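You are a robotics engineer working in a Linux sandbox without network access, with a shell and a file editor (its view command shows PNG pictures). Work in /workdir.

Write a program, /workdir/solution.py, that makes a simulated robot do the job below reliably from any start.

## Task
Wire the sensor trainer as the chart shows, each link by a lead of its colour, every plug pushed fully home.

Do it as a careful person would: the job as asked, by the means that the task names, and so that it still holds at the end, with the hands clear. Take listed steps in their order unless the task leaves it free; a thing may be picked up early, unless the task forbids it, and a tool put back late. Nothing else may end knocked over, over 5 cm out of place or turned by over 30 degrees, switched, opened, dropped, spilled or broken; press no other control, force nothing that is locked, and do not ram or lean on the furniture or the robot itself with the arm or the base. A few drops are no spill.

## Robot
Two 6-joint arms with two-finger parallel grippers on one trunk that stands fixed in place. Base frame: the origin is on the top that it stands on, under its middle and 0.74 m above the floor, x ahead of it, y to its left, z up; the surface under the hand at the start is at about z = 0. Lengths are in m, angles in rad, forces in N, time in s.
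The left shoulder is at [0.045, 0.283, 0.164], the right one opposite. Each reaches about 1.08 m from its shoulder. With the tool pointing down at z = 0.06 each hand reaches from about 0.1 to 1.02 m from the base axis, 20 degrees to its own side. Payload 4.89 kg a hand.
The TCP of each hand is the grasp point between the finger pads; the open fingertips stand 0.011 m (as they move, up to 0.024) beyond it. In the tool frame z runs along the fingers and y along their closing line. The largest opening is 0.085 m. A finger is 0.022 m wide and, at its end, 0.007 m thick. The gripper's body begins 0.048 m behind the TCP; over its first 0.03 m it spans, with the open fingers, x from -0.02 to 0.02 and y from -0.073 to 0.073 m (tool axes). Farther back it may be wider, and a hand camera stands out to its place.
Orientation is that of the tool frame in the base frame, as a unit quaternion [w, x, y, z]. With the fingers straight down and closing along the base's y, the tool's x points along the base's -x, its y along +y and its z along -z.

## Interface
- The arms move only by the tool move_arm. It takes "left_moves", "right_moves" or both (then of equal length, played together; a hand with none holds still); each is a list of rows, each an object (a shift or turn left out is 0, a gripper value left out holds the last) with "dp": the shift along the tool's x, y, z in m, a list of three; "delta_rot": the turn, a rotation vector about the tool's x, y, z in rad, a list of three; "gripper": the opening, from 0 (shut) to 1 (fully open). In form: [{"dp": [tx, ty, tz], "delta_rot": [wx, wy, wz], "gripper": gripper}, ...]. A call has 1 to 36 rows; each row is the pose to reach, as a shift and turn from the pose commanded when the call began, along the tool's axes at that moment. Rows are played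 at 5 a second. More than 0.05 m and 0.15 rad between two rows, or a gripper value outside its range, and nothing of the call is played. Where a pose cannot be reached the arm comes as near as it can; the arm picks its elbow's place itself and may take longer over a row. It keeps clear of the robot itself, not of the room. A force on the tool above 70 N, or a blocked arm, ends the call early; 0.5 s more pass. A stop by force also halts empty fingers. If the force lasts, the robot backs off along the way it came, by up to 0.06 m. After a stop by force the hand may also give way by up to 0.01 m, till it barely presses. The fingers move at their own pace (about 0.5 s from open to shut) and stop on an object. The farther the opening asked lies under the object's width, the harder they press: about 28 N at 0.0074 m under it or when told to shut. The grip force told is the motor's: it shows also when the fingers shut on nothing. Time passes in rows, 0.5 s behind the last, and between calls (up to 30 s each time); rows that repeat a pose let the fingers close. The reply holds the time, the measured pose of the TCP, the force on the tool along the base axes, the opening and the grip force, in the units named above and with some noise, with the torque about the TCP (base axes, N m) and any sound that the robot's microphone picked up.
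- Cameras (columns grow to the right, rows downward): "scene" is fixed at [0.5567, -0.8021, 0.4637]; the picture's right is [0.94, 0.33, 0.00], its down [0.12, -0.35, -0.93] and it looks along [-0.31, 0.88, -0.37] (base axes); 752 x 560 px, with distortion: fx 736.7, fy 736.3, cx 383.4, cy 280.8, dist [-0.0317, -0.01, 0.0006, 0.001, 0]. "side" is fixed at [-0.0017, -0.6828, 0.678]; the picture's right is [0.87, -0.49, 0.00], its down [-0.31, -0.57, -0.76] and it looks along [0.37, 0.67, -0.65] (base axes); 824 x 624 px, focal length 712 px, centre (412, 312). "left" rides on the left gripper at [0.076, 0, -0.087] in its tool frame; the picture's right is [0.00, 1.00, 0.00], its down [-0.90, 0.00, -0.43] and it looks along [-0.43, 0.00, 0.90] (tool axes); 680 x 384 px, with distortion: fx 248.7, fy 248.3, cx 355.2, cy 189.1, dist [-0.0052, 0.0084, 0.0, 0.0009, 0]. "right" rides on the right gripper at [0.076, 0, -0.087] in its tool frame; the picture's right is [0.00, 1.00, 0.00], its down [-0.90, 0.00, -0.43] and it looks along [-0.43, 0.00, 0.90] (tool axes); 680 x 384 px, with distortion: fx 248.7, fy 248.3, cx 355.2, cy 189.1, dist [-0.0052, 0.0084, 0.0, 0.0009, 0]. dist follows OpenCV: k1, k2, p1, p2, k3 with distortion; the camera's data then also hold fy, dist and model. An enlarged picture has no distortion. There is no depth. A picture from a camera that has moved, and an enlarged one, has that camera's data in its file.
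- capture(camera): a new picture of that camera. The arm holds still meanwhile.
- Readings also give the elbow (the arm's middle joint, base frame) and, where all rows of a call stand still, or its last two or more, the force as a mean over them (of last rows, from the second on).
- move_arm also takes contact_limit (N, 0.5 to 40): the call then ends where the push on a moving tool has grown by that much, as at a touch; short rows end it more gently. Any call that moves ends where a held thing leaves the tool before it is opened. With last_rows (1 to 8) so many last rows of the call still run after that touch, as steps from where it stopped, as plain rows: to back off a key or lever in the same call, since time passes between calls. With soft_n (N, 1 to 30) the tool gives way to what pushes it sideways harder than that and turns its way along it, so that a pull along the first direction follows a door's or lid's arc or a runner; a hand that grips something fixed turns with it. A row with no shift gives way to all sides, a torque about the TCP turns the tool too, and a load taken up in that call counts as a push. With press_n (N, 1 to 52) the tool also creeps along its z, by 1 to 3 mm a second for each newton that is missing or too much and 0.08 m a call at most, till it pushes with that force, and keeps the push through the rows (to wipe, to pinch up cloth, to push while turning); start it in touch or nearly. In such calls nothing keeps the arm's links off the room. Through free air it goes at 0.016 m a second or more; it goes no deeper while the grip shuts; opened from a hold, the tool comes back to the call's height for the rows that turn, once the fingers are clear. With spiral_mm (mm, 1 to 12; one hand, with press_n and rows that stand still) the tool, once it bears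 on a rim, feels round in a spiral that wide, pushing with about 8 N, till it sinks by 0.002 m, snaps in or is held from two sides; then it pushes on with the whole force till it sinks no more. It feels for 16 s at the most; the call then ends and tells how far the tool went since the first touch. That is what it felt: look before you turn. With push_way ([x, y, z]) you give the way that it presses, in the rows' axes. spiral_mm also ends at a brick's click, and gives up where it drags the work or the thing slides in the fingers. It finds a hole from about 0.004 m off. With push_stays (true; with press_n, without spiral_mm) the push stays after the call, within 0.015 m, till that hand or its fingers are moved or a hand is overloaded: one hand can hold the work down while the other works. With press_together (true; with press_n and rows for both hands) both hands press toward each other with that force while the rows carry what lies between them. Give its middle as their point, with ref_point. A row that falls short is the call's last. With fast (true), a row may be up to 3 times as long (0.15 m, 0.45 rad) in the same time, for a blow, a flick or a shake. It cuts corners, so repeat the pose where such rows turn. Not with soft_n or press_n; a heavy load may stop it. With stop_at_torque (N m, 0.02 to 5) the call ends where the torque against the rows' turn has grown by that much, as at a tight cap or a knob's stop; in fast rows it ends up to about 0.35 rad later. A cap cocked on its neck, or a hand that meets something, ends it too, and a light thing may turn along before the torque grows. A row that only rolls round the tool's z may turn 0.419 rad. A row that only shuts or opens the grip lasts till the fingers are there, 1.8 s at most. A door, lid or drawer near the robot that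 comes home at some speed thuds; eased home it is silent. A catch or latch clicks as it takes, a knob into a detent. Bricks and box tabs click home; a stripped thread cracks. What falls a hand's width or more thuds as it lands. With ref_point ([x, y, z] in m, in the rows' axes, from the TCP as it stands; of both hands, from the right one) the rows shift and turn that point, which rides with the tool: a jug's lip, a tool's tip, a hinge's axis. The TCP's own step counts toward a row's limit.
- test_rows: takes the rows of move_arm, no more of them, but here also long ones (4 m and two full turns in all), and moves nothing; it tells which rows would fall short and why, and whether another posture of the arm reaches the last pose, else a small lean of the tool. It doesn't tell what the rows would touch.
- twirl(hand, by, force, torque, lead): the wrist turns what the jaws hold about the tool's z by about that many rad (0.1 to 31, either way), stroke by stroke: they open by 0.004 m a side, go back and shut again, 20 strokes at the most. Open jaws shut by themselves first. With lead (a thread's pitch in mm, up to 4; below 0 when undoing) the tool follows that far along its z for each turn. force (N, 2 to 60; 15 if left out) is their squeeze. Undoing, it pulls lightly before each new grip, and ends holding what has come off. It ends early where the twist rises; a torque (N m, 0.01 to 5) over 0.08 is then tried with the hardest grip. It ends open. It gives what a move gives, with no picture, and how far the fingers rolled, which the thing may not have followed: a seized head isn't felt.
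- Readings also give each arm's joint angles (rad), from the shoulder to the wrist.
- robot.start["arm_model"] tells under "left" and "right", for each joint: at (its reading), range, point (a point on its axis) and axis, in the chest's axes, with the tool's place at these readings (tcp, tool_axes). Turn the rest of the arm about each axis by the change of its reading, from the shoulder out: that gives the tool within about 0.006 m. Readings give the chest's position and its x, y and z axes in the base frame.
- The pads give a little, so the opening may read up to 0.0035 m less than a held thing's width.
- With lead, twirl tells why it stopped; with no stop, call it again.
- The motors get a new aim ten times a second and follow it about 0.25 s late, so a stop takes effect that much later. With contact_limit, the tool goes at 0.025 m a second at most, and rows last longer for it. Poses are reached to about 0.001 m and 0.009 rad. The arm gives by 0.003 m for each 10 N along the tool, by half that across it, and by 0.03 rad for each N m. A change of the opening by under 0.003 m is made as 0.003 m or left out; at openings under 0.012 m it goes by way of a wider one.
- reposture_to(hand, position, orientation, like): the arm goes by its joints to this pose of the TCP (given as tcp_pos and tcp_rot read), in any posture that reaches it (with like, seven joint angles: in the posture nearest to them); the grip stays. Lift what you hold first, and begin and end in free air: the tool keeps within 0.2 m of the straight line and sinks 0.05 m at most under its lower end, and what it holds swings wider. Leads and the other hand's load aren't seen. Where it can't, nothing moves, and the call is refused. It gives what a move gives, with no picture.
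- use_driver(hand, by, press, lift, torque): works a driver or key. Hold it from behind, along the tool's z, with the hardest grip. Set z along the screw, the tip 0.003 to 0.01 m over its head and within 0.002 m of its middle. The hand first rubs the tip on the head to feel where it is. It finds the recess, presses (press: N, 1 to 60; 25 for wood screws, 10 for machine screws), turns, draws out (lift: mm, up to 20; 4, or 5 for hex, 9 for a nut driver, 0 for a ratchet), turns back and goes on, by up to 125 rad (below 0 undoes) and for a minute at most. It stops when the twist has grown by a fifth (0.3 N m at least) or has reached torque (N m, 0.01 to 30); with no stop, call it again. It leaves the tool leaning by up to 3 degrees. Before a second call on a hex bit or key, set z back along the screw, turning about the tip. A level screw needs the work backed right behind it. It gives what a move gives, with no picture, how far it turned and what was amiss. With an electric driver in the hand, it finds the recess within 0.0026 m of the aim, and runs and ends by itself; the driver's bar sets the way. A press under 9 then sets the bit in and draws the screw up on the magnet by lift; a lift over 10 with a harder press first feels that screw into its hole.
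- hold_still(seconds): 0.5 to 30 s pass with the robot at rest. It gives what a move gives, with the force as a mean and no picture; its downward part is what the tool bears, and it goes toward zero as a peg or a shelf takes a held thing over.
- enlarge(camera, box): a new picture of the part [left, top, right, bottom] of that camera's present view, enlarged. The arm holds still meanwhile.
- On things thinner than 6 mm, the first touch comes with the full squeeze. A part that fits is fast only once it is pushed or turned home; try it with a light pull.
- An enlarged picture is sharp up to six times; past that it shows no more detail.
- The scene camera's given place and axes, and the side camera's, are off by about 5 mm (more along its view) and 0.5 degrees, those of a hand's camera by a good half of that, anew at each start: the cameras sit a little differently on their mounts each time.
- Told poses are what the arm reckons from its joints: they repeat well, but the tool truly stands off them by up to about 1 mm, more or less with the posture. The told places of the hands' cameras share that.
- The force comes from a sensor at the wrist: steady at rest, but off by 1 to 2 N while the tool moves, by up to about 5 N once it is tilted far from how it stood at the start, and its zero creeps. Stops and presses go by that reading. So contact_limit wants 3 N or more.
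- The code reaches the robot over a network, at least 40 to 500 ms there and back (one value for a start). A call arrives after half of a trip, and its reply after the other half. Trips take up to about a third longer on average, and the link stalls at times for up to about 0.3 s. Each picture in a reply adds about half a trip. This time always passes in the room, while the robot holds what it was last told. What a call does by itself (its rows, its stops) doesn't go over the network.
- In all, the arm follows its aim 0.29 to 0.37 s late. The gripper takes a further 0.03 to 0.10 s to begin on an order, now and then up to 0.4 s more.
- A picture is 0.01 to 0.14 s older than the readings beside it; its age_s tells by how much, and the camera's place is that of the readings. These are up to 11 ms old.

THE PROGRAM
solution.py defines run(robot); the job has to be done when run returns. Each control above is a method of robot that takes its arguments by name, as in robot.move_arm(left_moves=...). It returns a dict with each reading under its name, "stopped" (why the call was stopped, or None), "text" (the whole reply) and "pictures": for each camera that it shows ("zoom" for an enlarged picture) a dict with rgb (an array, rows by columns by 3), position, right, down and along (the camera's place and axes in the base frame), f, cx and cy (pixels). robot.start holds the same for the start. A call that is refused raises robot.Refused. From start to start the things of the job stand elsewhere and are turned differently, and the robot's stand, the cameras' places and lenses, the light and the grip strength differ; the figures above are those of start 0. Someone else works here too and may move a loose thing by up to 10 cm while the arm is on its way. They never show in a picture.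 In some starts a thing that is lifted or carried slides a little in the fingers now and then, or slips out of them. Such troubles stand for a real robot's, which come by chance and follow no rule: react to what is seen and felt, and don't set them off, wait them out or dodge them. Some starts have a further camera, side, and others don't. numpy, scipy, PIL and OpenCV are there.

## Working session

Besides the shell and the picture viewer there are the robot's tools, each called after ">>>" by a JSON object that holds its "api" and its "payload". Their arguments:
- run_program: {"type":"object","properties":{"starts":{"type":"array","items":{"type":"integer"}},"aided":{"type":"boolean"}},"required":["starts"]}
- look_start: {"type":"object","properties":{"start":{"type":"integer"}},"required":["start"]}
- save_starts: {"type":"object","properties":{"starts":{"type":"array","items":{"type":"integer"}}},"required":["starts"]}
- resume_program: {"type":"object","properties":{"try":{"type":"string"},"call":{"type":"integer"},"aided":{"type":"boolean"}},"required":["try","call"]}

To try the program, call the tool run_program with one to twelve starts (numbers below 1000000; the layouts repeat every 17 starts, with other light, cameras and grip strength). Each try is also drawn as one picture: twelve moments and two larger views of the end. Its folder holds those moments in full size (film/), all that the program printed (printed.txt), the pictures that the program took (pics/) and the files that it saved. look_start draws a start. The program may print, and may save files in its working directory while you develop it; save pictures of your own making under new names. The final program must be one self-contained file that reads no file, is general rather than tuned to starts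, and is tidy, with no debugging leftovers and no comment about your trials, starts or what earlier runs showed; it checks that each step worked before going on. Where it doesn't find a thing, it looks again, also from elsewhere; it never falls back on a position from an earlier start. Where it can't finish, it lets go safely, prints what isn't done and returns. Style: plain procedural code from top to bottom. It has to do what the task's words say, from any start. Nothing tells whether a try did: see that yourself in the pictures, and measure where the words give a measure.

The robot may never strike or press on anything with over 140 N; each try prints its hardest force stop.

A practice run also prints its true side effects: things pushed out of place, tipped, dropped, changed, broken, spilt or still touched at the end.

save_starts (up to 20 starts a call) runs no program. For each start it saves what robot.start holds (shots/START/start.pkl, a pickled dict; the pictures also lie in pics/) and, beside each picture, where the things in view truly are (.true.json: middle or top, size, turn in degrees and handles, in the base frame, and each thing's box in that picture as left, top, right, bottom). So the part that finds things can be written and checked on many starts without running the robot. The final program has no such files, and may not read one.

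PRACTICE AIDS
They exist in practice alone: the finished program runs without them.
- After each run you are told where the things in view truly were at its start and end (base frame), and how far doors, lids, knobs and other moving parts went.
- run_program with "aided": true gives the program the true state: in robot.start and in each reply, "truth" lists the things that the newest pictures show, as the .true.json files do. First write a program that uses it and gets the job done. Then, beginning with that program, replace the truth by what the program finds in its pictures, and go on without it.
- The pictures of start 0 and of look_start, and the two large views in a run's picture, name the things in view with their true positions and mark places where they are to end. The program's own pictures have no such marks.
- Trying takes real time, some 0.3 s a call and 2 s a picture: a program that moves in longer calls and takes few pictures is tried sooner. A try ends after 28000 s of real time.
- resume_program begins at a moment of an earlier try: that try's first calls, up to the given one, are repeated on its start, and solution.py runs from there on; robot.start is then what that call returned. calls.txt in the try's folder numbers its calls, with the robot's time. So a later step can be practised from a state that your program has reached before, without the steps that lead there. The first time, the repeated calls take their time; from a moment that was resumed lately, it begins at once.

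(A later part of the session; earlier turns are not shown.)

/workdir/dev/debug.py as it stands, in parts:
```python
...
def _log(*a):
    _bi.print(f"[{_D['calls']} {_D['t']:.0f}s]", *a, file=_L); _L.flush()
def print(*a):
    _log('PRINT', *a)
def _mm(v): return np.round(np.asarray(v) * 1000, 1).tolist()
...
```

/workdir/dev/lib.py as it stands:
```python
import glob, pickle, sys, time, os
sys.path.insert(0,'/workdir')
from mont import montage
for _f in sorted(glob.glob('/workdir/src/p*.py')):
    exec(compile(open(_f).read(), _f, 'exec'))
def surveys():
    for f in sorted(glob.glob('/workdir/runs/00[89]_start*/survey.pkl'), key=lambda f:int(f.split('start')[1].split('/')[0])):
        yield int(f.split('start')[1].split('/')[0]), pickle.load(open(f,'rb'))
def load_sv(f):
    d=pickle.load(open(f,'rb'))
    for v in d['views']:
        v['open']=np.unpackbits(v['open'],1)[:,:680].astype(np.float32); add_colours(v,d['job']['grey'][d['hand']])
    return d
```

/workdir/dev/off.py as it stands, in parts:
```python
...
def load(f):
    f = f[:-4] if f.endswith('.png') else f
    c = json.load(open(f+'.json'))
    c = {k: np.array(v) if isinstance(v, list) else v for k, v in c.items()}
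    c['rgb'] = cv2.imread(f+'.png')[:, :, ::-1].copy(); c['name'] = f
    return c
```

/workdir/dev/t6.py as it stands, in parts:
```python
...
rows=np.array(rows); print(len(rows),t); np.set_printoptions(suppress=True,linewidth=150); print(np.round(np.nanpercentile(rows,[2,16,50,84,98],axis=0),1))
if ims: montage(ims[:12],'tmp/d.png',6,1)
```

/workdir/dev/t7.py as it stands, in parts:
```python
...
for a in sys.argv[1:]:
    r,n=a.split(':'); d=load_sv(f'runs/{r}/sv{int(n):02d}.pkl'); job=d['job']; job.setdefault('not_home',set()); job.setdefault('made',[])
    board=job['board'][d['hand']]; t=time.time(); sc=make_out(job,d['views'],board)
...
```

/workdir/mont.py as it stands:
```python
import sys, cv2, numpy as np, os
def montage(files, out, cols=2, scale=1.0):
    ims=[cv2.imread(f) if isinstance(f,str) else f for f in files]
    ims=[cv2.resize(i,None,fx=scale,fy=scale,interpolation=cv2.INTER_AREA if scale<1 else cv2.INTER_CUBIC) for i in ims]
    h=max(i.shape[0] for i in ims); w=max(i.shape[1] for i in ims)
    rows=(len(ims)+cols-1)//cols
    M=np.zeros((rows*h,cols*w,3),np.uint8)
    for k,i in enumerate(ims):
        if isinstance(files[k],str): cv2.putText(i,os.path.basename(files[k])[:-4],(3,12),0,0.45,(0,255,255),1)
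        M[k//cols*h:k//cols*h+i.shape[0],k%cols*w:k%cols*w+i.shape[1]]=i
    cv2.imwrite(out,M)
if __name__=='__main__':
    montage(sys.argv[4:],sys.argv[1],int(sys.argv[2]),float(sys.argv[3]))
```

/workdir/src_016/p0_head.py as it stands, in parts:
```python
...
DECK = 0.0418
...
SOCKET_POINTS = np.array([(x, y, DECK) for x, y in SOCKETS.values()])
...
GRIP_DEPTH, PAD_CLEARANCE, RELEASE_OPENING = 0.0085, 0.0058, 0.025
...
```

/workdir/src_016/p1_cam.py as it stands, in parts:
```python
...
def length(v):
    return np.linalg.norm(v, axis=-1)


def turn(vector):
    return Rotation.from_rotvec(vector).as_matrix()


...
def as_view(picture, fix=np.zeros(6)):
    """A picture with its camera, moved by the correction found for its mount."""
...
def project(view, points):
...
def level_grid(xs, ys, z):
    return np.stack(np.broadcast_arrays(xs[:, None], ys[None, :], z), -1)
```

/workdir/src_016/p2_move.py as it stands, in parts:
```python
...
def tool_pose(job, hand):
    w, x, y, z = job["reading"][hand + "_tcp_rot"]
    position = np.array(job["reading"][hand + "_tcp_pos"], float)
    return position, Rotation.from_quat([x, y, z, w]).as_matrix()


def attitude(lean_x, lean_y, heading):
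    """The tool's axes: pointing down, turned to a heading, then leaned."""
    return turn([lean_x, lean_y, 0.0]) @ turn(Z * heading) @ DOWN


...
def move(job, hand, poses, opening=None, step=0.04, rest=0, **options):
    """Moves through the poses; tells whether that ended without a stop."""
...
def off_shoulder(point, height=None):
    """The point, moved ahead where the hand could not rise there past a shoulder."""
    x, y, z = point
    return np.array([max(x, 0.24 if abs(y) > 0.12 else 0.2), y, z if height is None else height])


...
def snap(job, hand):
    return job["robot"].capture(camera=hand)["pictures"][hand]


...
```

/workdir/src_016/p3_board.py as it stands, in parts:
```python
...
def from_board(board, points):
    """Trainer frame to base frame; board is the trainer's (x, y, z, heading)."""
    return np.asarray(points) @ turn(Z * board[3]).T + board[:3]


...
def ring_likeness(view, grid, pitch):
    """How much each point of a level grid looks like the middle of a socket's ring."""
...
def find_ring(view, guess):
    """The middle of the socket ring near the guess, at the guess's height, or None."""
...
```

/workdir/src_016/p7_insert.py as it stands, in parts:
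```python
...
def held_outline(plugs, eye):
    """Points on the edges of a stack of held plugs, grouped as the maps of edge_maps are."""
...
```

View /workdir/runs/016_start18/sv07.jpg

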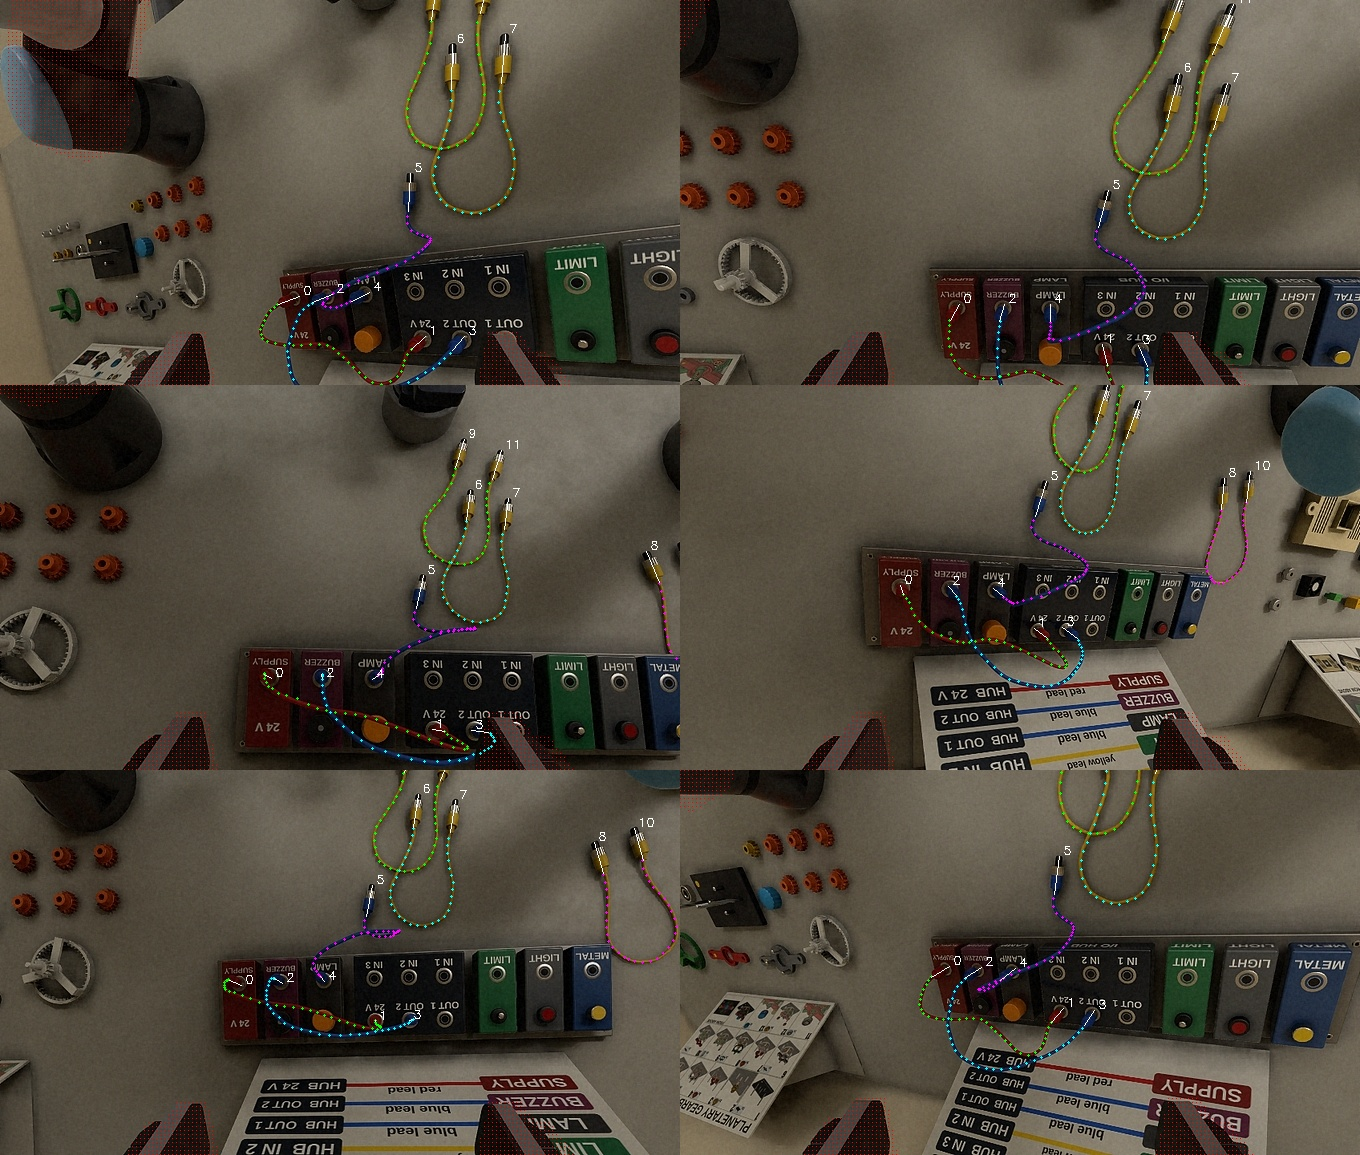

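View /workdir/runs/016_start18/sv08.jpg

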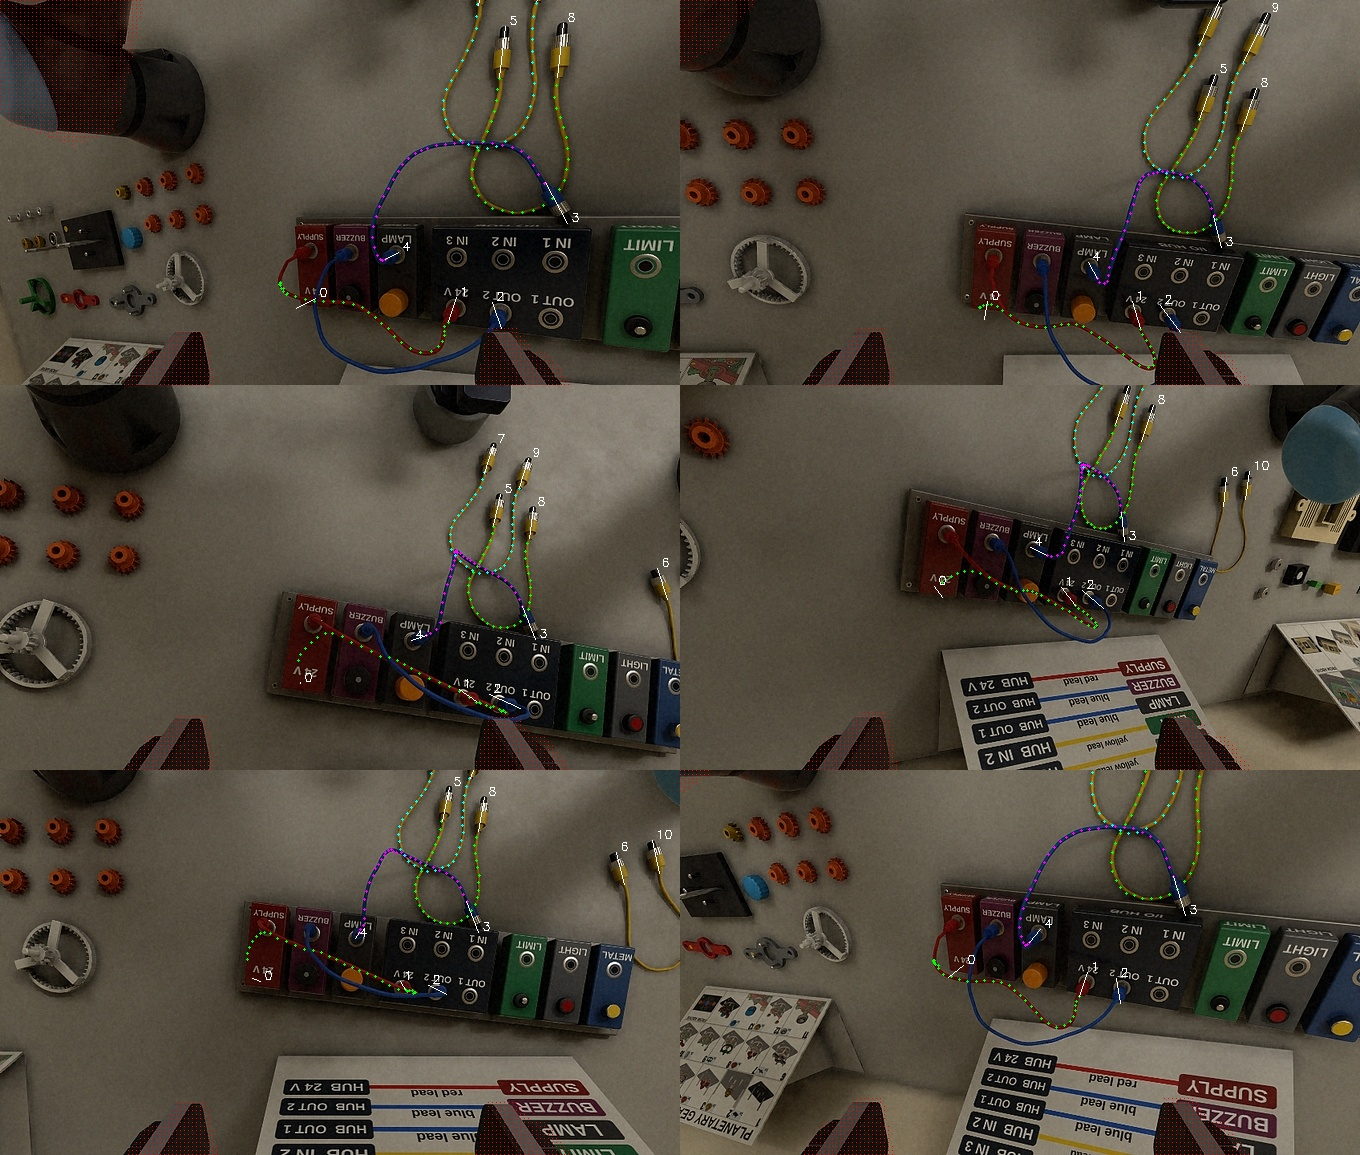

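```bash
cd /workdir && cat > dev/hm.py <<'E'
import sys; sys.path.insert(0,'dev')
from lib import *
ims=[]
for f in sys.argv[1:]:
    d=pickle.load(open(f,'rb')); im=(255*(d['view']['rgb'][..., ::-1]/255.)**.7).astype(np.uint8).copy()
    h=d['fit']; st=dict(middle=h['middle'][None],axis=h['axis'][None])
    for part in held_outline(st,d['view']['eye']):
        for q in project(d['view'], part[0]): cv2.circle(im, tuple(int(x) for x in q.round()), 1, (0, 255, 0), -1)
    cv2.putText(im,f[9:-4],(3,15),0,.5,(0,255,255)); ims.append(im)
montage(ims,'tmp/d.png',2,1)
E
python3 dev/hm.py runs/016_start18/held0247.pkl runs/016_start18/held0160.pkl runs/016_start18/held0094.pkl runs/016_start18/held0194.pkl
```

```text
(no output)
```

View /workdir/tmp/d.png

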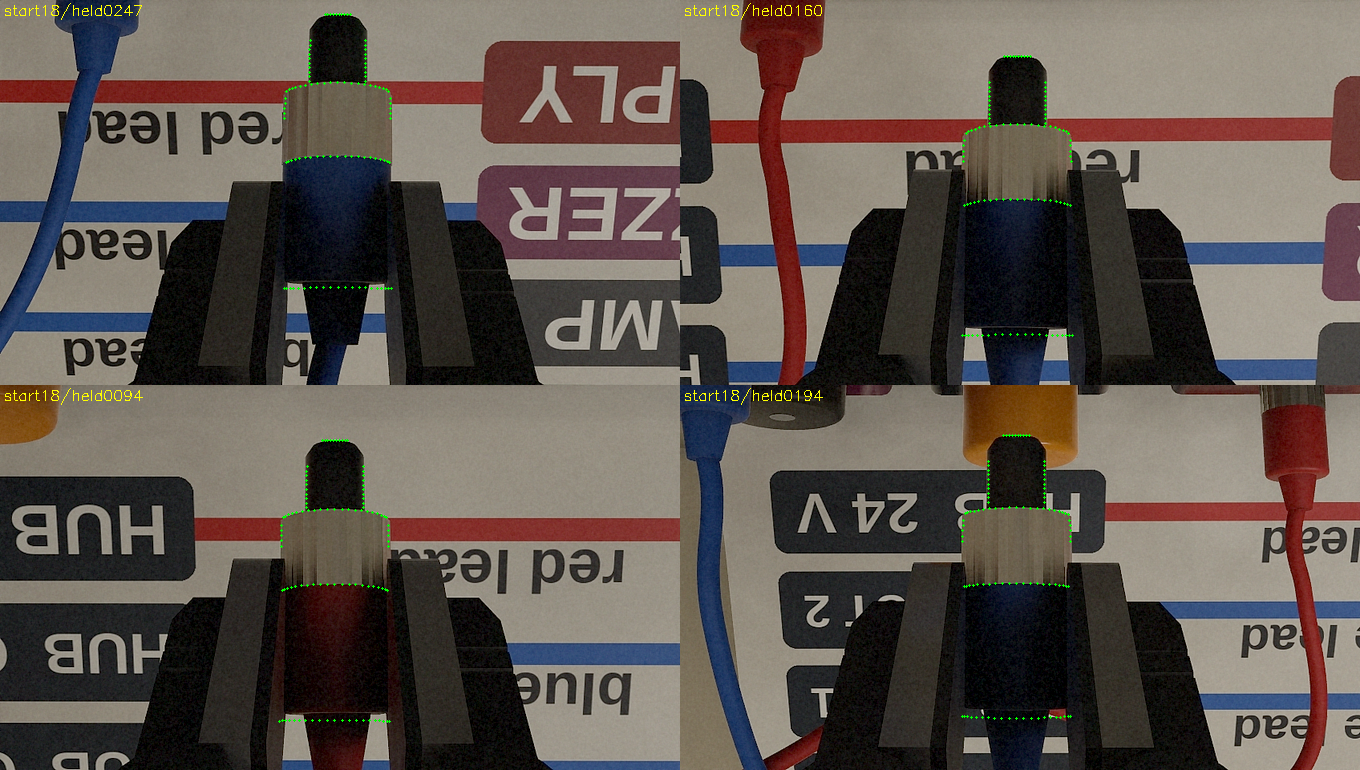

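```bash
cd /workdir && for s in 16 17 28 30 32; do echo == $s; grep -E "grips|look 1|>> stopped|picked" runs/016_start$s/log.txt | grep -B2 -A1 ">> stopped" | grep -vE "^--" | sed -E 's/ [0-9]+s\]/]/; s/\((left|right) hand\): the force on the tool changed by as much as was asked//; s/lk .*//' | grep -B2 "stopped" | grep -v "^--" | paste - - - | sed -E 's/\t\[[0-9]+\] +/ /g' | cut -c1-200 | head -14; done; ls runs/016_start28/pics | grep -E "^(09[0-9]|12[0-5])_.*png"
```

```text
== 16
[89]    grips [382.6, -260.1, 18.7] [([0.9, 0.17, 0.027, 0.0], 0.7)] 0.3s look 1 red  [378, -263, 15] hd 24 tilt 55  >> stopped in row 10  [378.0, -258.8, 41.3]
== 17
[89]    grips [221.7, -192.0, 7.7] [([0.9, 0.0, 0.027, 0.0], 14.5)] 0.1s look 1 red  [215, -190, 8] hd -14 tilt 90  >> stopped in row 9  [232.1, -194.7, 34.1]
[111]    grips [222.8, -193.4, 7.7] [([1.9, 0.0, 0.023, 0.002], 13.5)] 0.1s look 1 red  [217, -192, 8] hd -10 tilt 90  >> stopped in row 10  [231.6, -194.8, 29.4]
== 28
[89]    grips [388.7, -334.1, 9.4] [([1.9, 0.0, 0.027, 0.0], 8.1)] 0.1s look 1 red  [383, -336, 9] hd 18 tilt 84  >> stopped in row 10  [398.7, -338.4, 35.4]
[117]    grips [389.2, -333.9, 9.2] [([1.9, 0.0, 0.027, 0.0], 8.2)] 0.1s look 1 red  [383, -336, 9] hd 18 tilt 85  >> stopped in row 10  [393.7, -337.3, 34.3]
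[143]    grips [389.2, -334.1, 9.3] [([1.9, 0.0, 0.027, 0.0], 8.2)] 0.1s look 1 red  [383, -336, 9] hd 18 tilt 85  >> stopped in row 9  [385.4, -335.7, 34.7]
[171]    grips [389.2, -334.0, 9.4] [([1.9, 0.0, 0.027, 0.0], 9.2)] 0.1s look 1 red  [383, -336, 9] hd 18 tilt 85  >> stopped in row 10  [397.9, -337.8, 35.6]
== 30
[336]    grips [255.8, 158.0, 8.3] [([0.9, 0.0, 0.027, 0.0], 11.4)] 0.1s look 1 yellow  [249, 159, 8] hd -11 tilt 89  >> stopped in row 10  [265.2, 157.2, 33.8]
[358]    grips [260.0, 156.4, 8.4] [([1.9, 0.0, 0.027, 0.0], 19.8)] 0.1s look 1 yellow  [252, 157, 8] hd -9 tilt 89  >> stopped in row 10  [249.1, 158.6, 32.3]
[391]    grips [285.9, 187.7, 9.1] [([0.8, 0.17, 0.027, 0.0], 16.1)] 0.1s look 1 yellow  [280, 189, 9] hd -18 tilt 87  >> stopped in row 10  [298.2, 188.7, 36.8]
[413]    grips [286.0, 187.8, 8.4] [([1.0, 0.0, 0.023, 0.002], 26.2)] 0.1s look 1 yellow  [279, 190, 8] hd -18 tilt 89  >> stopped in row 8  [295.6, 187.6, 41.1]
[495]    grips [259.0, 180.2, 8.2] [([0.9, 0.0, 0.023, 0.002], 27.6)] 0.1s look 1 yellow  [252, 182, 8] hd -14 tilt 90  >> stopped in row 8  [269.6, 180.2, 40.4]
[517]    grips [258.9, 180.5, 8.2] [([0.8, 0.0, 0.023, 0.002], 30.4)] 0.1s look 1 yellow  [252, 182, 8] hd -15 tilt 90  >> stopped in row 8  [270.1, 180.6, 39.5]
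[539]    grips [258.9, 180.3, 8.2] [([1.9, 0.0, 0.023, 0.002], 30.2)] 0.1s look 1 yellow  [252, 182, 8] hd -15 tilt 90  >> stopped in row 8  [256.9, 180.3, 38.6]
[565]    grips [259.0, 180.7, 8.2] [([1.9, 0.0, 0.023, 0.002], 30.7)] 0.1s look 1 yellow  [253, 183, 8] hd -15 tilt 90  >> stopped in row 8  [267.8, 181.4, 40.7]
[651]    grips [257.4, 180.8, 8.2] [([1.9, 0.0, 0.023, 0.002], 26.1)] 0.1s look 1 yellow  [251, 182, 8] hd -17 tilt 90  >> stopped in row 9  [270.3, 179.8, 34.1]
[735]    grips [239.7, 197.6, 8.3] [([0.9, 0.0, 0.027, 0.0], 17.5)] 0.1s look 1 yellow  [234, 199, 8] hd -17 tilt 89  >> stopped in row 10  [249.6, 194.0, 35.9]
[757]    grips [241.5, 198.4, 8.2] [([1.9, 0.0, 0.027, 0.0], 18.8)] 0.1s look 1 yellow  [235, 200, 8] hd -17 tilt 90  >> stopped in row 10  [239.5, 197.9, 36.5]
[836]    grips [274.6, 156.7, 8.1] [([0.8, 0.0, 0.023, -0.002], 28.0)] 0.1s look 1 yellow  [268, 155, 8] hd 11 tilt 90  >> stopped in row 9  [286.0, 156.9, 35.9]
[858]    grips [247.0, 196.8, 8.2] [([1.0, 0.0, 0.027, 0.0], 16.0)] 0.1s look 1 yellow  [241, 200, 8] hd -32 tilt 90  >> stopped in row 9  [254.9, 191.3, 37.3]
[880]    grips [265.8, 174.2, 11.6] [([0.9, 0.35, 0.027, 0.0], 11.3)] 0.2s look 1 yellow  [259, 175, 11] hd -15 tilt 79  >> stopped in row 1 (left hand): the force on the tool passed its limit at 70 N
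== 32
[85]    grips [321.6, -216.8, 9.6] [([1.0, 0.0, 0.027, 0.0], 3.8)] 0.1s look 1 red  [315, -218, 9] hd 11 tilt 85  >> stopped in row 10  [329.3, -215.4, 31.2]
091_zoom.png
094_zoom.png
096_zoom.png
098_zoom.png
123_zoom.png
```

```bash
cd /workdir && cat > dev/pm.py <<'E'
import sys,glob,cv2,numpy as np; sys.path.insert(0,'.')
from mont import montage
ims=[]
for a in sys.argv[2:]:
    r,c=a.split(':'); fs=sorted(glob.glob(f'runs/{r}/pics/*.png'),key=lambda f:int(f.split('/')[-1].split('_')[0]))
    f=[f for f in fs if int(f.split('/')[-1].split('_')[0])<=int(c)][-1]
    im=(255*(cv2.imread(f)/255.)**.7).astype(np.uint8); cv2.putText(im,f[5:-4],(3,15),0,.5,(0,255,255)); ims.append(im if sys.argv[1]=='2' else im[:,115:565])
montage(ims,'tmp/d.png',int(sys.argv[1]),1)
E
python3 dev/pm.py 3 016_start16:92 016_start17:92 016_start28:98 016_start28:96 016_start30:339 016_start30:394 016_start30:498 016_start30:738 016_start30:883; awk -F'[][ ]' '$2>=85 && $2<=99' runs/016_start28/log.txt | cut -c1-220 | grep -v " plug [2-9]"; awk -F'[][ ]' '$2>=877 && $2<=900' runs/016_start30/log.txt | cut -c1-300
```

```text
[85 144s] SURVEY 2 right
[85 144s]    plug 0 red SUPPLY [427, -283, 54] hd 0 tilt 0 lk [-0.97, -0.1, 0.93]
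[85 144s]    plug 1 red  [383, -336, 9] hd 19 tilt 83 lk [0.72, 0.16, 0.83]
[85 144s]    plug 10 yellow  [320, 282, 9] hd -10 tilt 83 lk [0.64, 0.1, 0.71]
[85 144s]   leads [(0, 1, 7.2, 325), (4, 5, 6.2, 315), (2, 3, 7.1, 315), (7, 9, 6.2, 315), (6, 8, 6.1, 315)]
[85 144s] CONNECT 24 V
[85 144s] TARGET red  [383, -336, 9] hd 19 tilt 83 lk [0.72, 0.16, 0.83]
[89 163s]   look 2 red  [383, -336, 9] hd 18 tilt 84 lk [0.72, 0.18, 0.85]
[89 163s]   inspect red  [383, -336, 9] hd 18 tilt 84 lk [0.72, 0.18, 0.85]
[89 163s]    grips [388.7, -334.1, 9.4] [([1.9, 0.0, 0.027, 0.0], 8.1)] 0.1s
[90 163s]    unreachable right hand would fall short: row 9, 10, 11, 12, 13 (row 9: the arm would meet the robot's body; short by 0.01 m and 0.0 rad; another posture of the arm reaches the last pose)
[91 163s]    unreachable right hand would fall short: row 9, 10, 11, 12, 13 (row 9: the arm would meet the robot's body; short by 0.012 m and 0.0 rad; another posture of the arm reaches the last pose)
[92 163s]    unreachable right hand would fall short: row 9, 10, 11, 12, 13 (row 9: the arm would meet the robot's body; short by 0.01 m and 0.0 rad; another posture of the arm reaches the last pose)
[93 163s]    unreachable right hand would fall short: row 9, 10, 11, 12, 13 (row 9: the arm would meet the robot's body; short by 0.01 m and 0.0 rad; another posture of the arm reaches the last pose)
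[94 163s]    unreachable right hand would fall short: row 10, 11, 12 (row 10: the arm would meet the robot's body; short by 0.007 m and 0.0 rad; another posture of the arm reaches the last pose)
[95 163s]    unreachable right hand would fall short: row 9, 10, 11, 12, 13 (row 9: the arm would meet the robot's body; short by 0.019 m and 0.0 rad; another posture of the arm reaches the last pose)
[98 168s]   look 1 red  [383, -336, 9] hd 18 tilt 84 lk [0.65, 0.17, 0.84]
[99 171s]    >> stopped in row 10 (right hand): the force on the tool changed by as much as was asked [398.7, -338.4, 35.4]
[99 171s] PRINT SUPPLY to 24 V: the fingers do not get down beside the plug.
[880 2094s]   look 2 yellow  [260, 176, 10] hd -14 tilt 79 lk [0.6, 0.06, 0.79]
[880 2094s]   inspect yellow  [260, 176, 10] hd -14 tilt 79 lk [0.6, 0.06, 0.79]
[880 2094s]    grips [265.8, 174.2, 11.6] [([0.9, 0.35, 0.027, 0.0], 11.3)] 0.2s
[883 2099s]   look 1 yellow  [259, 175, 11] hd -15 tilt 79 lk [0.6, 0.02, 0.86]
[885 2103s]    >> stopped in row 1 (left hand): the force on the tool passed its limit at 70 N (the readings are from after the stop) [272.0, 177.8, 35.9]
[886 2105s]   picked tip [16.2, 0.0, 42.6] w 0.0129 0.0
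[887 2105s]   heading 0.0
[889 2110s]   held slip [-0.5, 10.2, -0.0] 1.0 slant 0.92 yellow  [395, -7, 95] hd -3 tilt 1 lk [0.6, 0.02, 0.86]
[892 2120s]    nudge -7.0 went [0.2, 0.2, -6.6] dF [-0.7, -0.3, 0.9] T [0.07, 0.15, 0.07]
[893 2123s]    nudge -13.9 went [-0.2, -0.2, -14.4] dF [0.1, 0.9, -0.7] T [0.0, 0.07, -0.03]
[894 2125s]    nudge -4.0 went [0.1, 0.2, -3.3] dF [0.1, 0.0, -0.1] T [0.01, 0.07, -0.03]
[895 2126s]    nudge -0.8 went [0.2, -0.4, -1.0] dF [-0.2, -0.3, 0.5] T [0.04, 0.1, 0.01]
[895 2126s]   NOT HOME depth 22.8 xy [0.1, -0.8] F [1.0, -0.1, 0.4]
[897 2129s]   held slip [-1.4, -3.2, 0.0] 25.8 slant 1.37 yellow  [426, -7, 109] hd -0 tilt 26 lk [0.6, 0.02, 0.86]
[897 2129s]   LAY DOWN
[900 2138s] PRINT LIMIT to IN 2: the plug has to be gripped anew.
```

View /workdir/tmp/d.png

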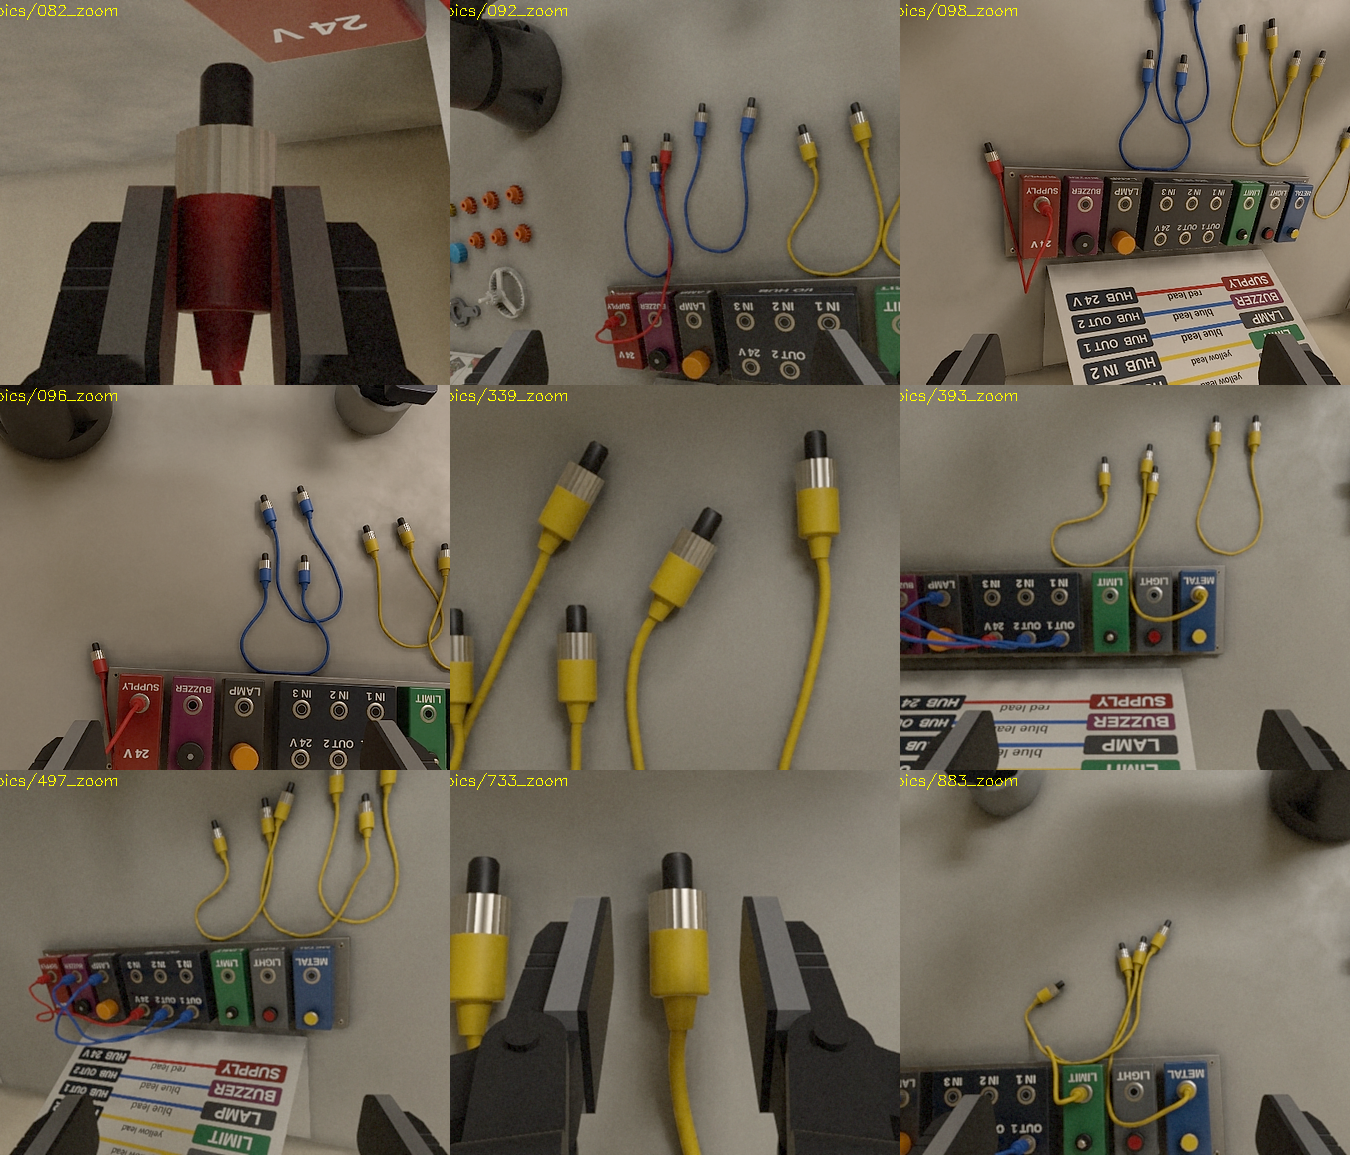

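```bash
cd /workdir && cat > dev/seq.py <<'E'
import sys; sys.path.insert(0,'dev')
from lib import *
r=sys.argv[1]; c=np.array(eval(sys.argv[2]))/1000; k=int(sys.argv[3]); ims=[]
for n in sys.argv[4:]:
    d=pickle.load(open(f'runs/{r}/sv{int(n):02d}.pkl','rb')); v=d['views'][k]
    q=project(v,c); M=np.array([[1.6,0,170-1.6*q[0]],[0,1.6,170-1.6*q[1]]])
    im=cv2.warpAffine((255*(v['rgb'][..., ::-1]/255.)**.7).astype(np.uint8),M,(340,340),flags=cv2.INTER_CUBIC)
    for l in d['leads']:
        if len(l['sockets'])==1:
            for p in project(v,l['cable'])[::3]: cv2.circle(im,tuple(int(x) for x in (M@np.r_[p,1]).round()),1,(255,0,255),-1)
    cv2.putText(im,n,(3,15),0,.5,(0,255,255)); ims.append(im)
montage(ims,'tmp/d.png',4,1)
E
python3 dev/seq.py 016_start30 "[310,170,10]" 1 9 10 11 12 14 15 16 21 22 24 26 30
```

```text
(no output)
```

View /workdir/tmp/d.png

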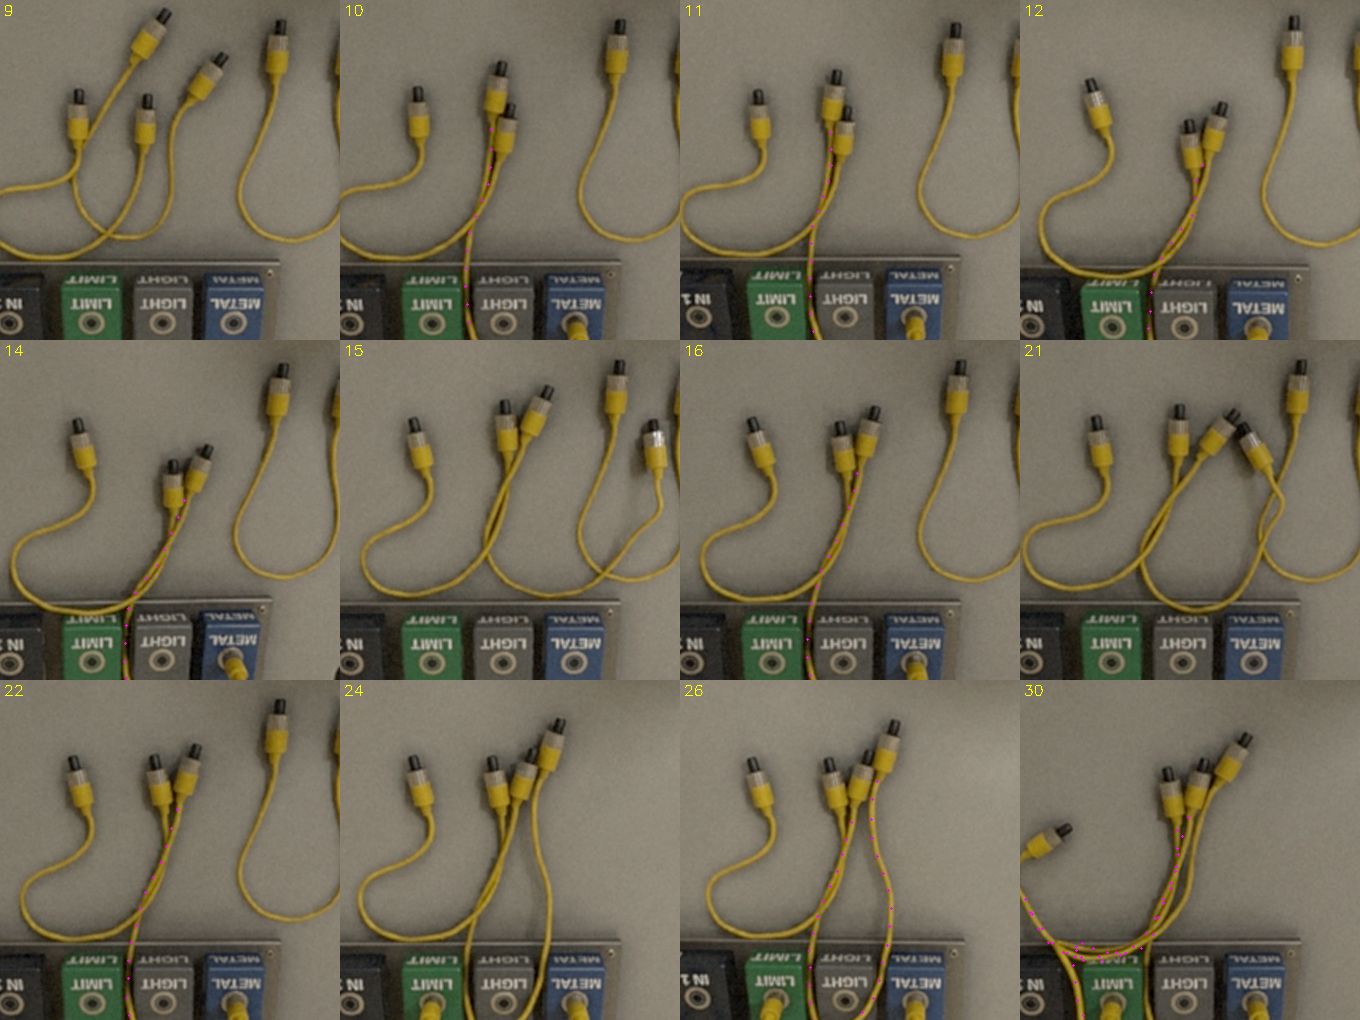

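```bash
cd /workdir && cat > dev/t8.py <<'E'
import sys; sys.path.insert(0,'dev')
from lib import *
def find_board(views):
    pitch = 0.0015
    grid = level_grid(np.arange(0.15, 0.75, pitch), np.arange(-0.6, 0.6, pitch), DECK)
    rings = np.max([np.clip(ring_likeness(view, grid, pitch), 0, 1) ** 2 for view in views], 0)
    rings = cv2.GaussianBlur(cv2.dilate(rings, np.ones((5, 5))), (0, 0), 1)
    best, board = 3.0, None
    for heading in np.radians(np.arange(-30, 30.1, 0.5)):
        steps = np.round(SOCKET_POINTS @ turn(Z * heading).T / pitch).astype(int)
        total = sum(np.roll(rings, (-i, -j), (0, 1)) for i, j, _ in steps)
        if total.max() > best:
            best = total.max()
            board = np.r_[grid.reshape(-1, 3)[total.argmax(), :2], 0.0, heading]
    return board, best
def refit(views, board):
    for _ in range(2):
        found = [(point, find_ring(view, from_board(board, point))) for view in views for point in SOCKET_POINTS]
        points, rings = np.array([pair for pair in found if pair[1] is not None]).transpose(1, 0, 2)
        board = least_squares(lambda b: (from_board(b, points) - rings).ravel(), board, loss="cauchy", f_scale=0.001, x_scale=1e-3).x
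    return board, len(points)
for s in sys.argv[1:]:
    fs=sorted(glob.glob(f'runs/016_start{s}/sv*.pkl'))
    for f in [fs[i] for i in (0,3,6,8,11,-2,-1)]:
        d=pickle.load(open(f,'rb')); b0=d['job']['board'][d['hand']]; t=time.time()
        b,score=find_board(d['views']); b[2]=b0[2]; c=length(from_board(b,SOCKET_POINTS)-from_board(b0,SOCKET_POINTS)).max()
        b,n=refit(d['views'],b); e=(from_board(b,SOCKET_POINTS)-from_board(b0,SOCKET_POINTS))*1000
        print(f[14:-4],d['hand'],np.round(b0*1000,0)[[0,3]],round(float(score),1),round(c*1000,1),n,np.round(e[[0,5],:2],1).tolist(),round(time.time()-t,1))
E
python3 dev/t8.py 16 18 32 > tmp/a.txt & python3 dev/t8.py 17 25 28; wait; cat tmp/a.txt
```

```text
17/sv01 right [427.  -0.] 10.2 0.7 67 [[-0.5, 0.2], [-0.2, 0.2]] 4.7
17/sv04 right [427.  -0.] 9.2 0.7 62 [[-0.5, 0.1], [-0.2, 0.1]] 3.8
17/sv07 right [427.  -0.] 8.0 0.7 52 [[-0.7, 0.3], [-0.2, 0.3]] 3.7
17/sv09 left [429.   1.] 6.9 1.3 48 [[0.1, 0.1], [0.2, 0.1]] 3.2
17/sv12 left [429.   1.] 5.6 0.6 26 [[-0.3, 0.3], [0.2, 0.3]] 3.6
17/sv14 left [429.   1.] 4.8 0.6 19 [[-0.1, 0.1], [0.4, 0.1]] 3.4
17/sv15 left [429.   1.] 4.4 0.6 16 [[-0.2, 0.1], [0.2, 0.1]] 3.9
25/sv01 right [428.   0.] 9.7 0.9 63 [[-0.1, -0.0], [-0.1, -0.0]] 5.5
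25/sv04 right [428.   0.] 8.5 0.9 59 [[-0.3, 0.1], [-0.1, 0.1]] 5.6
25/sv07 right [428.   0.] 7.2 0.9 50 [[-0.1, 0.1], [-0.0, 0.1]] 5.2
25/sv09 left [427.   1.] 6.9 0.6 40 [[-0.1, 0.3], [0.3, 0.3]] 4.1
25/sv12 left [427.   1.] 5.4 0.6 28 [[0.0, 0.3], [0.3, 0.3]] 3.9
25/sv13 left [427.   1.] 4.8 0.6 22 [[0.3, 0.4], [0.0, 0.4]] 4.9
25/sv14 left [427.   1.] 4.2 0.6 17 [[0.4, 0.4], [0.4, 0.4]] 4.3
28/sv01 right [428.  -1.] 9.2 0.6 69 [[0.2, 0.1], [0.2, 0.1]] 5.4
28/sv04 right [428.  -1.] 8.6 1.1 61 [[0.3, 0.2], [0.2, 0.2]] 4.5
28/sv07 right [428.  -1.] 9.0 0.6 69 [[0.3, 0.1], [0.2, 0.1]] 5.5
28/sv09 right [428.  -1.] 8.2 0.6 64 [[0.2, 0.2], [0.2, 0.2]] 4.1
28/sv12 right [428.  -1.] 7.2 0.6 56 [[0.1, 0.1], [-0.0, 0.1]] 4.1
28/sv19 left [428.  -0.] 4.2 0.9 13 [[0.0, 0.3], [-0.3, 0.3]] 3.5
28/sv20 left [428.  -0.] 3.8 0.9 7 [[0.3, 0.3], [-0.2, 0.3]] 4.8
16/sv01 right [426.   4.] 10.3 2.8 68 [[0.6, 0.0], [0.6, 0.0]] 4.5
16/sv04 right [426.   4.] 8.9 2.9 60 [[0.7, 0.1], [1.0, 0.1]] 4.1
16/sv07 right [426.   4.] 7.7 2.8 51 [[0.5, -0.0], [1.0, -0.0]] 4.0
16/sv09 left [424.   5.] 6.7 1.6 43 [[0.3, 0.0], [0.7, 0.0]] 4.4
16/sv12 left [424.   5.] 5.1 1.6 23 [[0.1, 0.2], [0.8, 0.2]] 4.4
16/sv13 left [424.   5.] 4.9 1.6 21 [[0.6, 0.2], [0.5, 0.2]] 4.0
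16/sv14 left [424.   5.] 4.4 1.8 12 [[0.7, 0.3], [0.3, 0.3]] 4.9
18/sv01 right [377.   1.] 9.1 0.9 66 [[-0.0, 0.1], [-0.2, 0.1]] 6.2
18/sv04 right [377.   1.] 7.9 1.2 57 [[-0.1, 0.1], [-0.2, 0.1]] 5.6
18/sv07 right [377.   1.] 7.4 0.9 54 [[-0.2, -0.1], [-0.3, -0.1]] 4.9
18/sv09 right [377.   1.] 7.2 67.9 47 [[-14.5, 8.8], [-66.9, 11.8]] 5.5
18/sv12 right [377.   1.] 6.6 67.9 47 [[-14.6, 8.7], [-67.0, 11.7]] 5.6
18/sv43 left [379.  -1.] 7.7 66.5 55 [[-14.9, 8.6], [-65.3, 11.5]] 4.5
18/sv44 left [379.  -1.] 7.7 66.5 54 [[-14.8, 8.7], [-65.6, 11.6]] 4.5
32/sv01 right [378.   2.] 9.6 0.8 67 [[-0.6, 0.1], [-0.6, 0.1]] 4.1
32/sv04 right [378.   2.] 8.0 0.8 53 [[-0.5, -0.0], [-0.7, -0.0]] 3.8
32/sv07 right [378.   2.] 6.7 0.8 42 [[-0.5, -0.0], [-0.3, -0.0]] 3.4
32/sv09 left [379.   1.] 5.9 0.8 41 [[-0.0, 0.4], [0.2, 0.4]] 3.3
32/sv12 left [379.   1.] 5.3 0.8 26 [[0.1, 0.2], [0.4, 0.2]] 5.4
32/sv20 left [379.   1.] 4.4 0.8 16 [[1.2, 0.4], [-0.5, 0.4]] 3.5
32/sv21 left [379.   1.] 3.9 1.4 9 [[0.9, 0.5], [-0.1, 0.5]] 3.3
```

```bash
cd /workdir && cat exp.sh && cat > tmp/e_snag.py <<'E'
def go(job):
    hand = "right"; R = job["robot"]
    def shot(tag):
        p = tool_pose(job, hand)[0]
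        for cam in ("scene", "side"):
            try: v = as_view(R.capture(camera=cam)["pictures"][cam]) if cam not in _D else _D[cam]
            except Exception: continue
            _D[cam] = v; q = project(v, np.array([0.36, 0.05, 0.11])); w = 130
            cv2.imwrite(f"x_{tag}_{cam}.png", R.enlarge(camera=cam, box=[int(q[0] - w), int(q[1] - w * .75), int(q[0] + w), int(q[1] + w * .75)])["pictures"]["zoom"]["rgb"][..., ::-1])
        cv2.imwrite(f"x_{tag}_hand.png", snap(job, hand)["rgb"][..., ::-1])
        _log(tag, _mm(p), job["reading"][hand + "_wrist_force"], job["reading"][hand + "_torque"])
    position, axes = tool_pose(job, hand)
    shot("a")
    move(job, hand, [(position, axes)], RELEASE_OPENING, rest=3); shot("b")
    back = -X
    _log(move(job, hand, [(position + 0.05 * back + 0.06 * Z, axes)], step=0.005, contact_limit=4)); shot("c")
    _log(move(job, hand, [(off_shoulder(position + 0.14 * back, 0.27), attitude(0.0, -0.2, 0.0))], step=0.005, contact_limit=4)); shot("d")
E
./exp.sh tmp/e_snag.py 016_start18:7:252
```

```text
#!/bin/bash
# exp.sh script.py  : script defines go(job); job is chosen among runs/$RUNS by joint-free match on start pictures
cd /workdir; cat $(ls src/p*.py | LC_ALL=C sort) > solution.py
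python3 - "$@" >> solution.py <<'P'
import sys,pickle,base64
jobs={}
for a in sys.argv[2:]:
    r,n,call=a.split(':'); d=pickle.load(open(f'runs/{r}/sv{int(n):02d}.pkl','rb')); j=d['job']
    for h in j['lens']: j['lens'][h]['rgb']=None
    t=[float(l.split()[1]) for l in open(f'runs/{r}/calls.txt') if l.split()[0]==call][0]
    j['name']=a; j['scene']={'plugs':d['plugs'],'leads':d['leads']}
    try: j['held']=dict(pickle.load(open(f'runs/{r}/held{int(call):04d}.pkl','rb'))['held'],socket=None,likeness=[0,0,0])
    except OSError: pass
    jobs[t]=j
print("import pickle as _p, base64 as _b\n_JOBS=_p.loads(_b.b64decode(%r))"%base64.b64encode(pickle.dumps(jobs)))
print(open(sys.argv[1]).read())
print('''
def run(robot):
    job=_JOBS[min(_JOBS,key=lambda t:abs(t-robot.start['time_s']))]
    for h in job['lens']: job['lens'][h]['rgb']=np.zeros((384,680,3),np.uint8)
    job.update(robot=robot,reading=robot.start); go(job)
''')
P
cat dev/debug.py >> solution.py; python3 -m py_compile solution.py; rm -rf __pycache__
```

>>> {"api": "resume_program", "payload": {"try": "016_start18", "call": 252}}

```text
start 18: the program ran to its end; ended at 595 s after 17 calls; force stops 0; side effects: lead3 blue is still touched; picture: runs/017_start18/film.png
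truly, at the start (base frame, m): yellow lead middle [0.307, 0.356, 0.003]; yellow plug middle [0.209, 0.353, 0.008], turned -73.0 degrees; yellow plug middle [0.224, 0.304, 0.008], turned -73.0 degrees; yellow lead middle [0.167, 0.052, 0.003]; yellow plug middle [0.084, 0.105, 0.008], turned -107.0 degrees; yellow plug middle [0.069, 0.055, 0.008], turned -107.0 degrees; yellow lead middle [0.244, 0.071, 0.004]; yellow plug middle [0.155, 0.114, 0.008], turned -100.0 degrees; yellow plug middle [0.146, 0.063, 0.007], turned -100.0 degrees; blue lead middle [0.341, -0.048, 0.032]; blue plug middle [0.279, 0.009, 0.008], turned -115.0 degrees; blue plug middle [0.257, -0.038, 0.008], turned -115.0 degrees; blue lead middle [0.255, -0.089, 0.003]; blue plug middle [0.159, -0.057, 0.008], turned -87.0 degrees; blue plug middle [0.162, -0.109, 0.008], turned -87.0 degrees; red lead middle [0.328, -0.216, 0.003]
truly, at the end (base frame, m): yellow lead middle [0.307, 0.356, 0.003]; yellow plug middle [0.209, 0.353, 0.008], turned -73.0 degrees; yellow plug middle [0.224, 0.304, 0.008], turned -73.0 degrees; yellow lead middle [0.167, 0.052, 0.003]; yellow plug middle [0.084, 0.105, 0.008], turned -107.0 degrees; yellow plug middle [0.069, 0.055, 0.008], turned -107.0 degrees; yellow lead middle [0.243, 0.072, 0.004]; yellow plug middle [0.155, 0.113, 0.008], turned -100.0 degrees; yellow plug middle [0.144, 0.064, 0.008], turned -99.0 degrees; blue lead middle [0.367, 0.022, 0.132]; blue plug middle [0.432, 0.089, 0.055], turned -156.0 degrees; blue plug middle [0.378, -0.066, 0.054], turned -95.0 degrees; blue lead middle [0.429, -0.051, 0.136]; blue plug middle [0.434, 0.045, 0.054], turned -130.0 degrees; blue plug middle [0.378, -0.125, 0.054], turned -93.0 degrees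; red lead middle [0.419, -0.085, 0.119]
```

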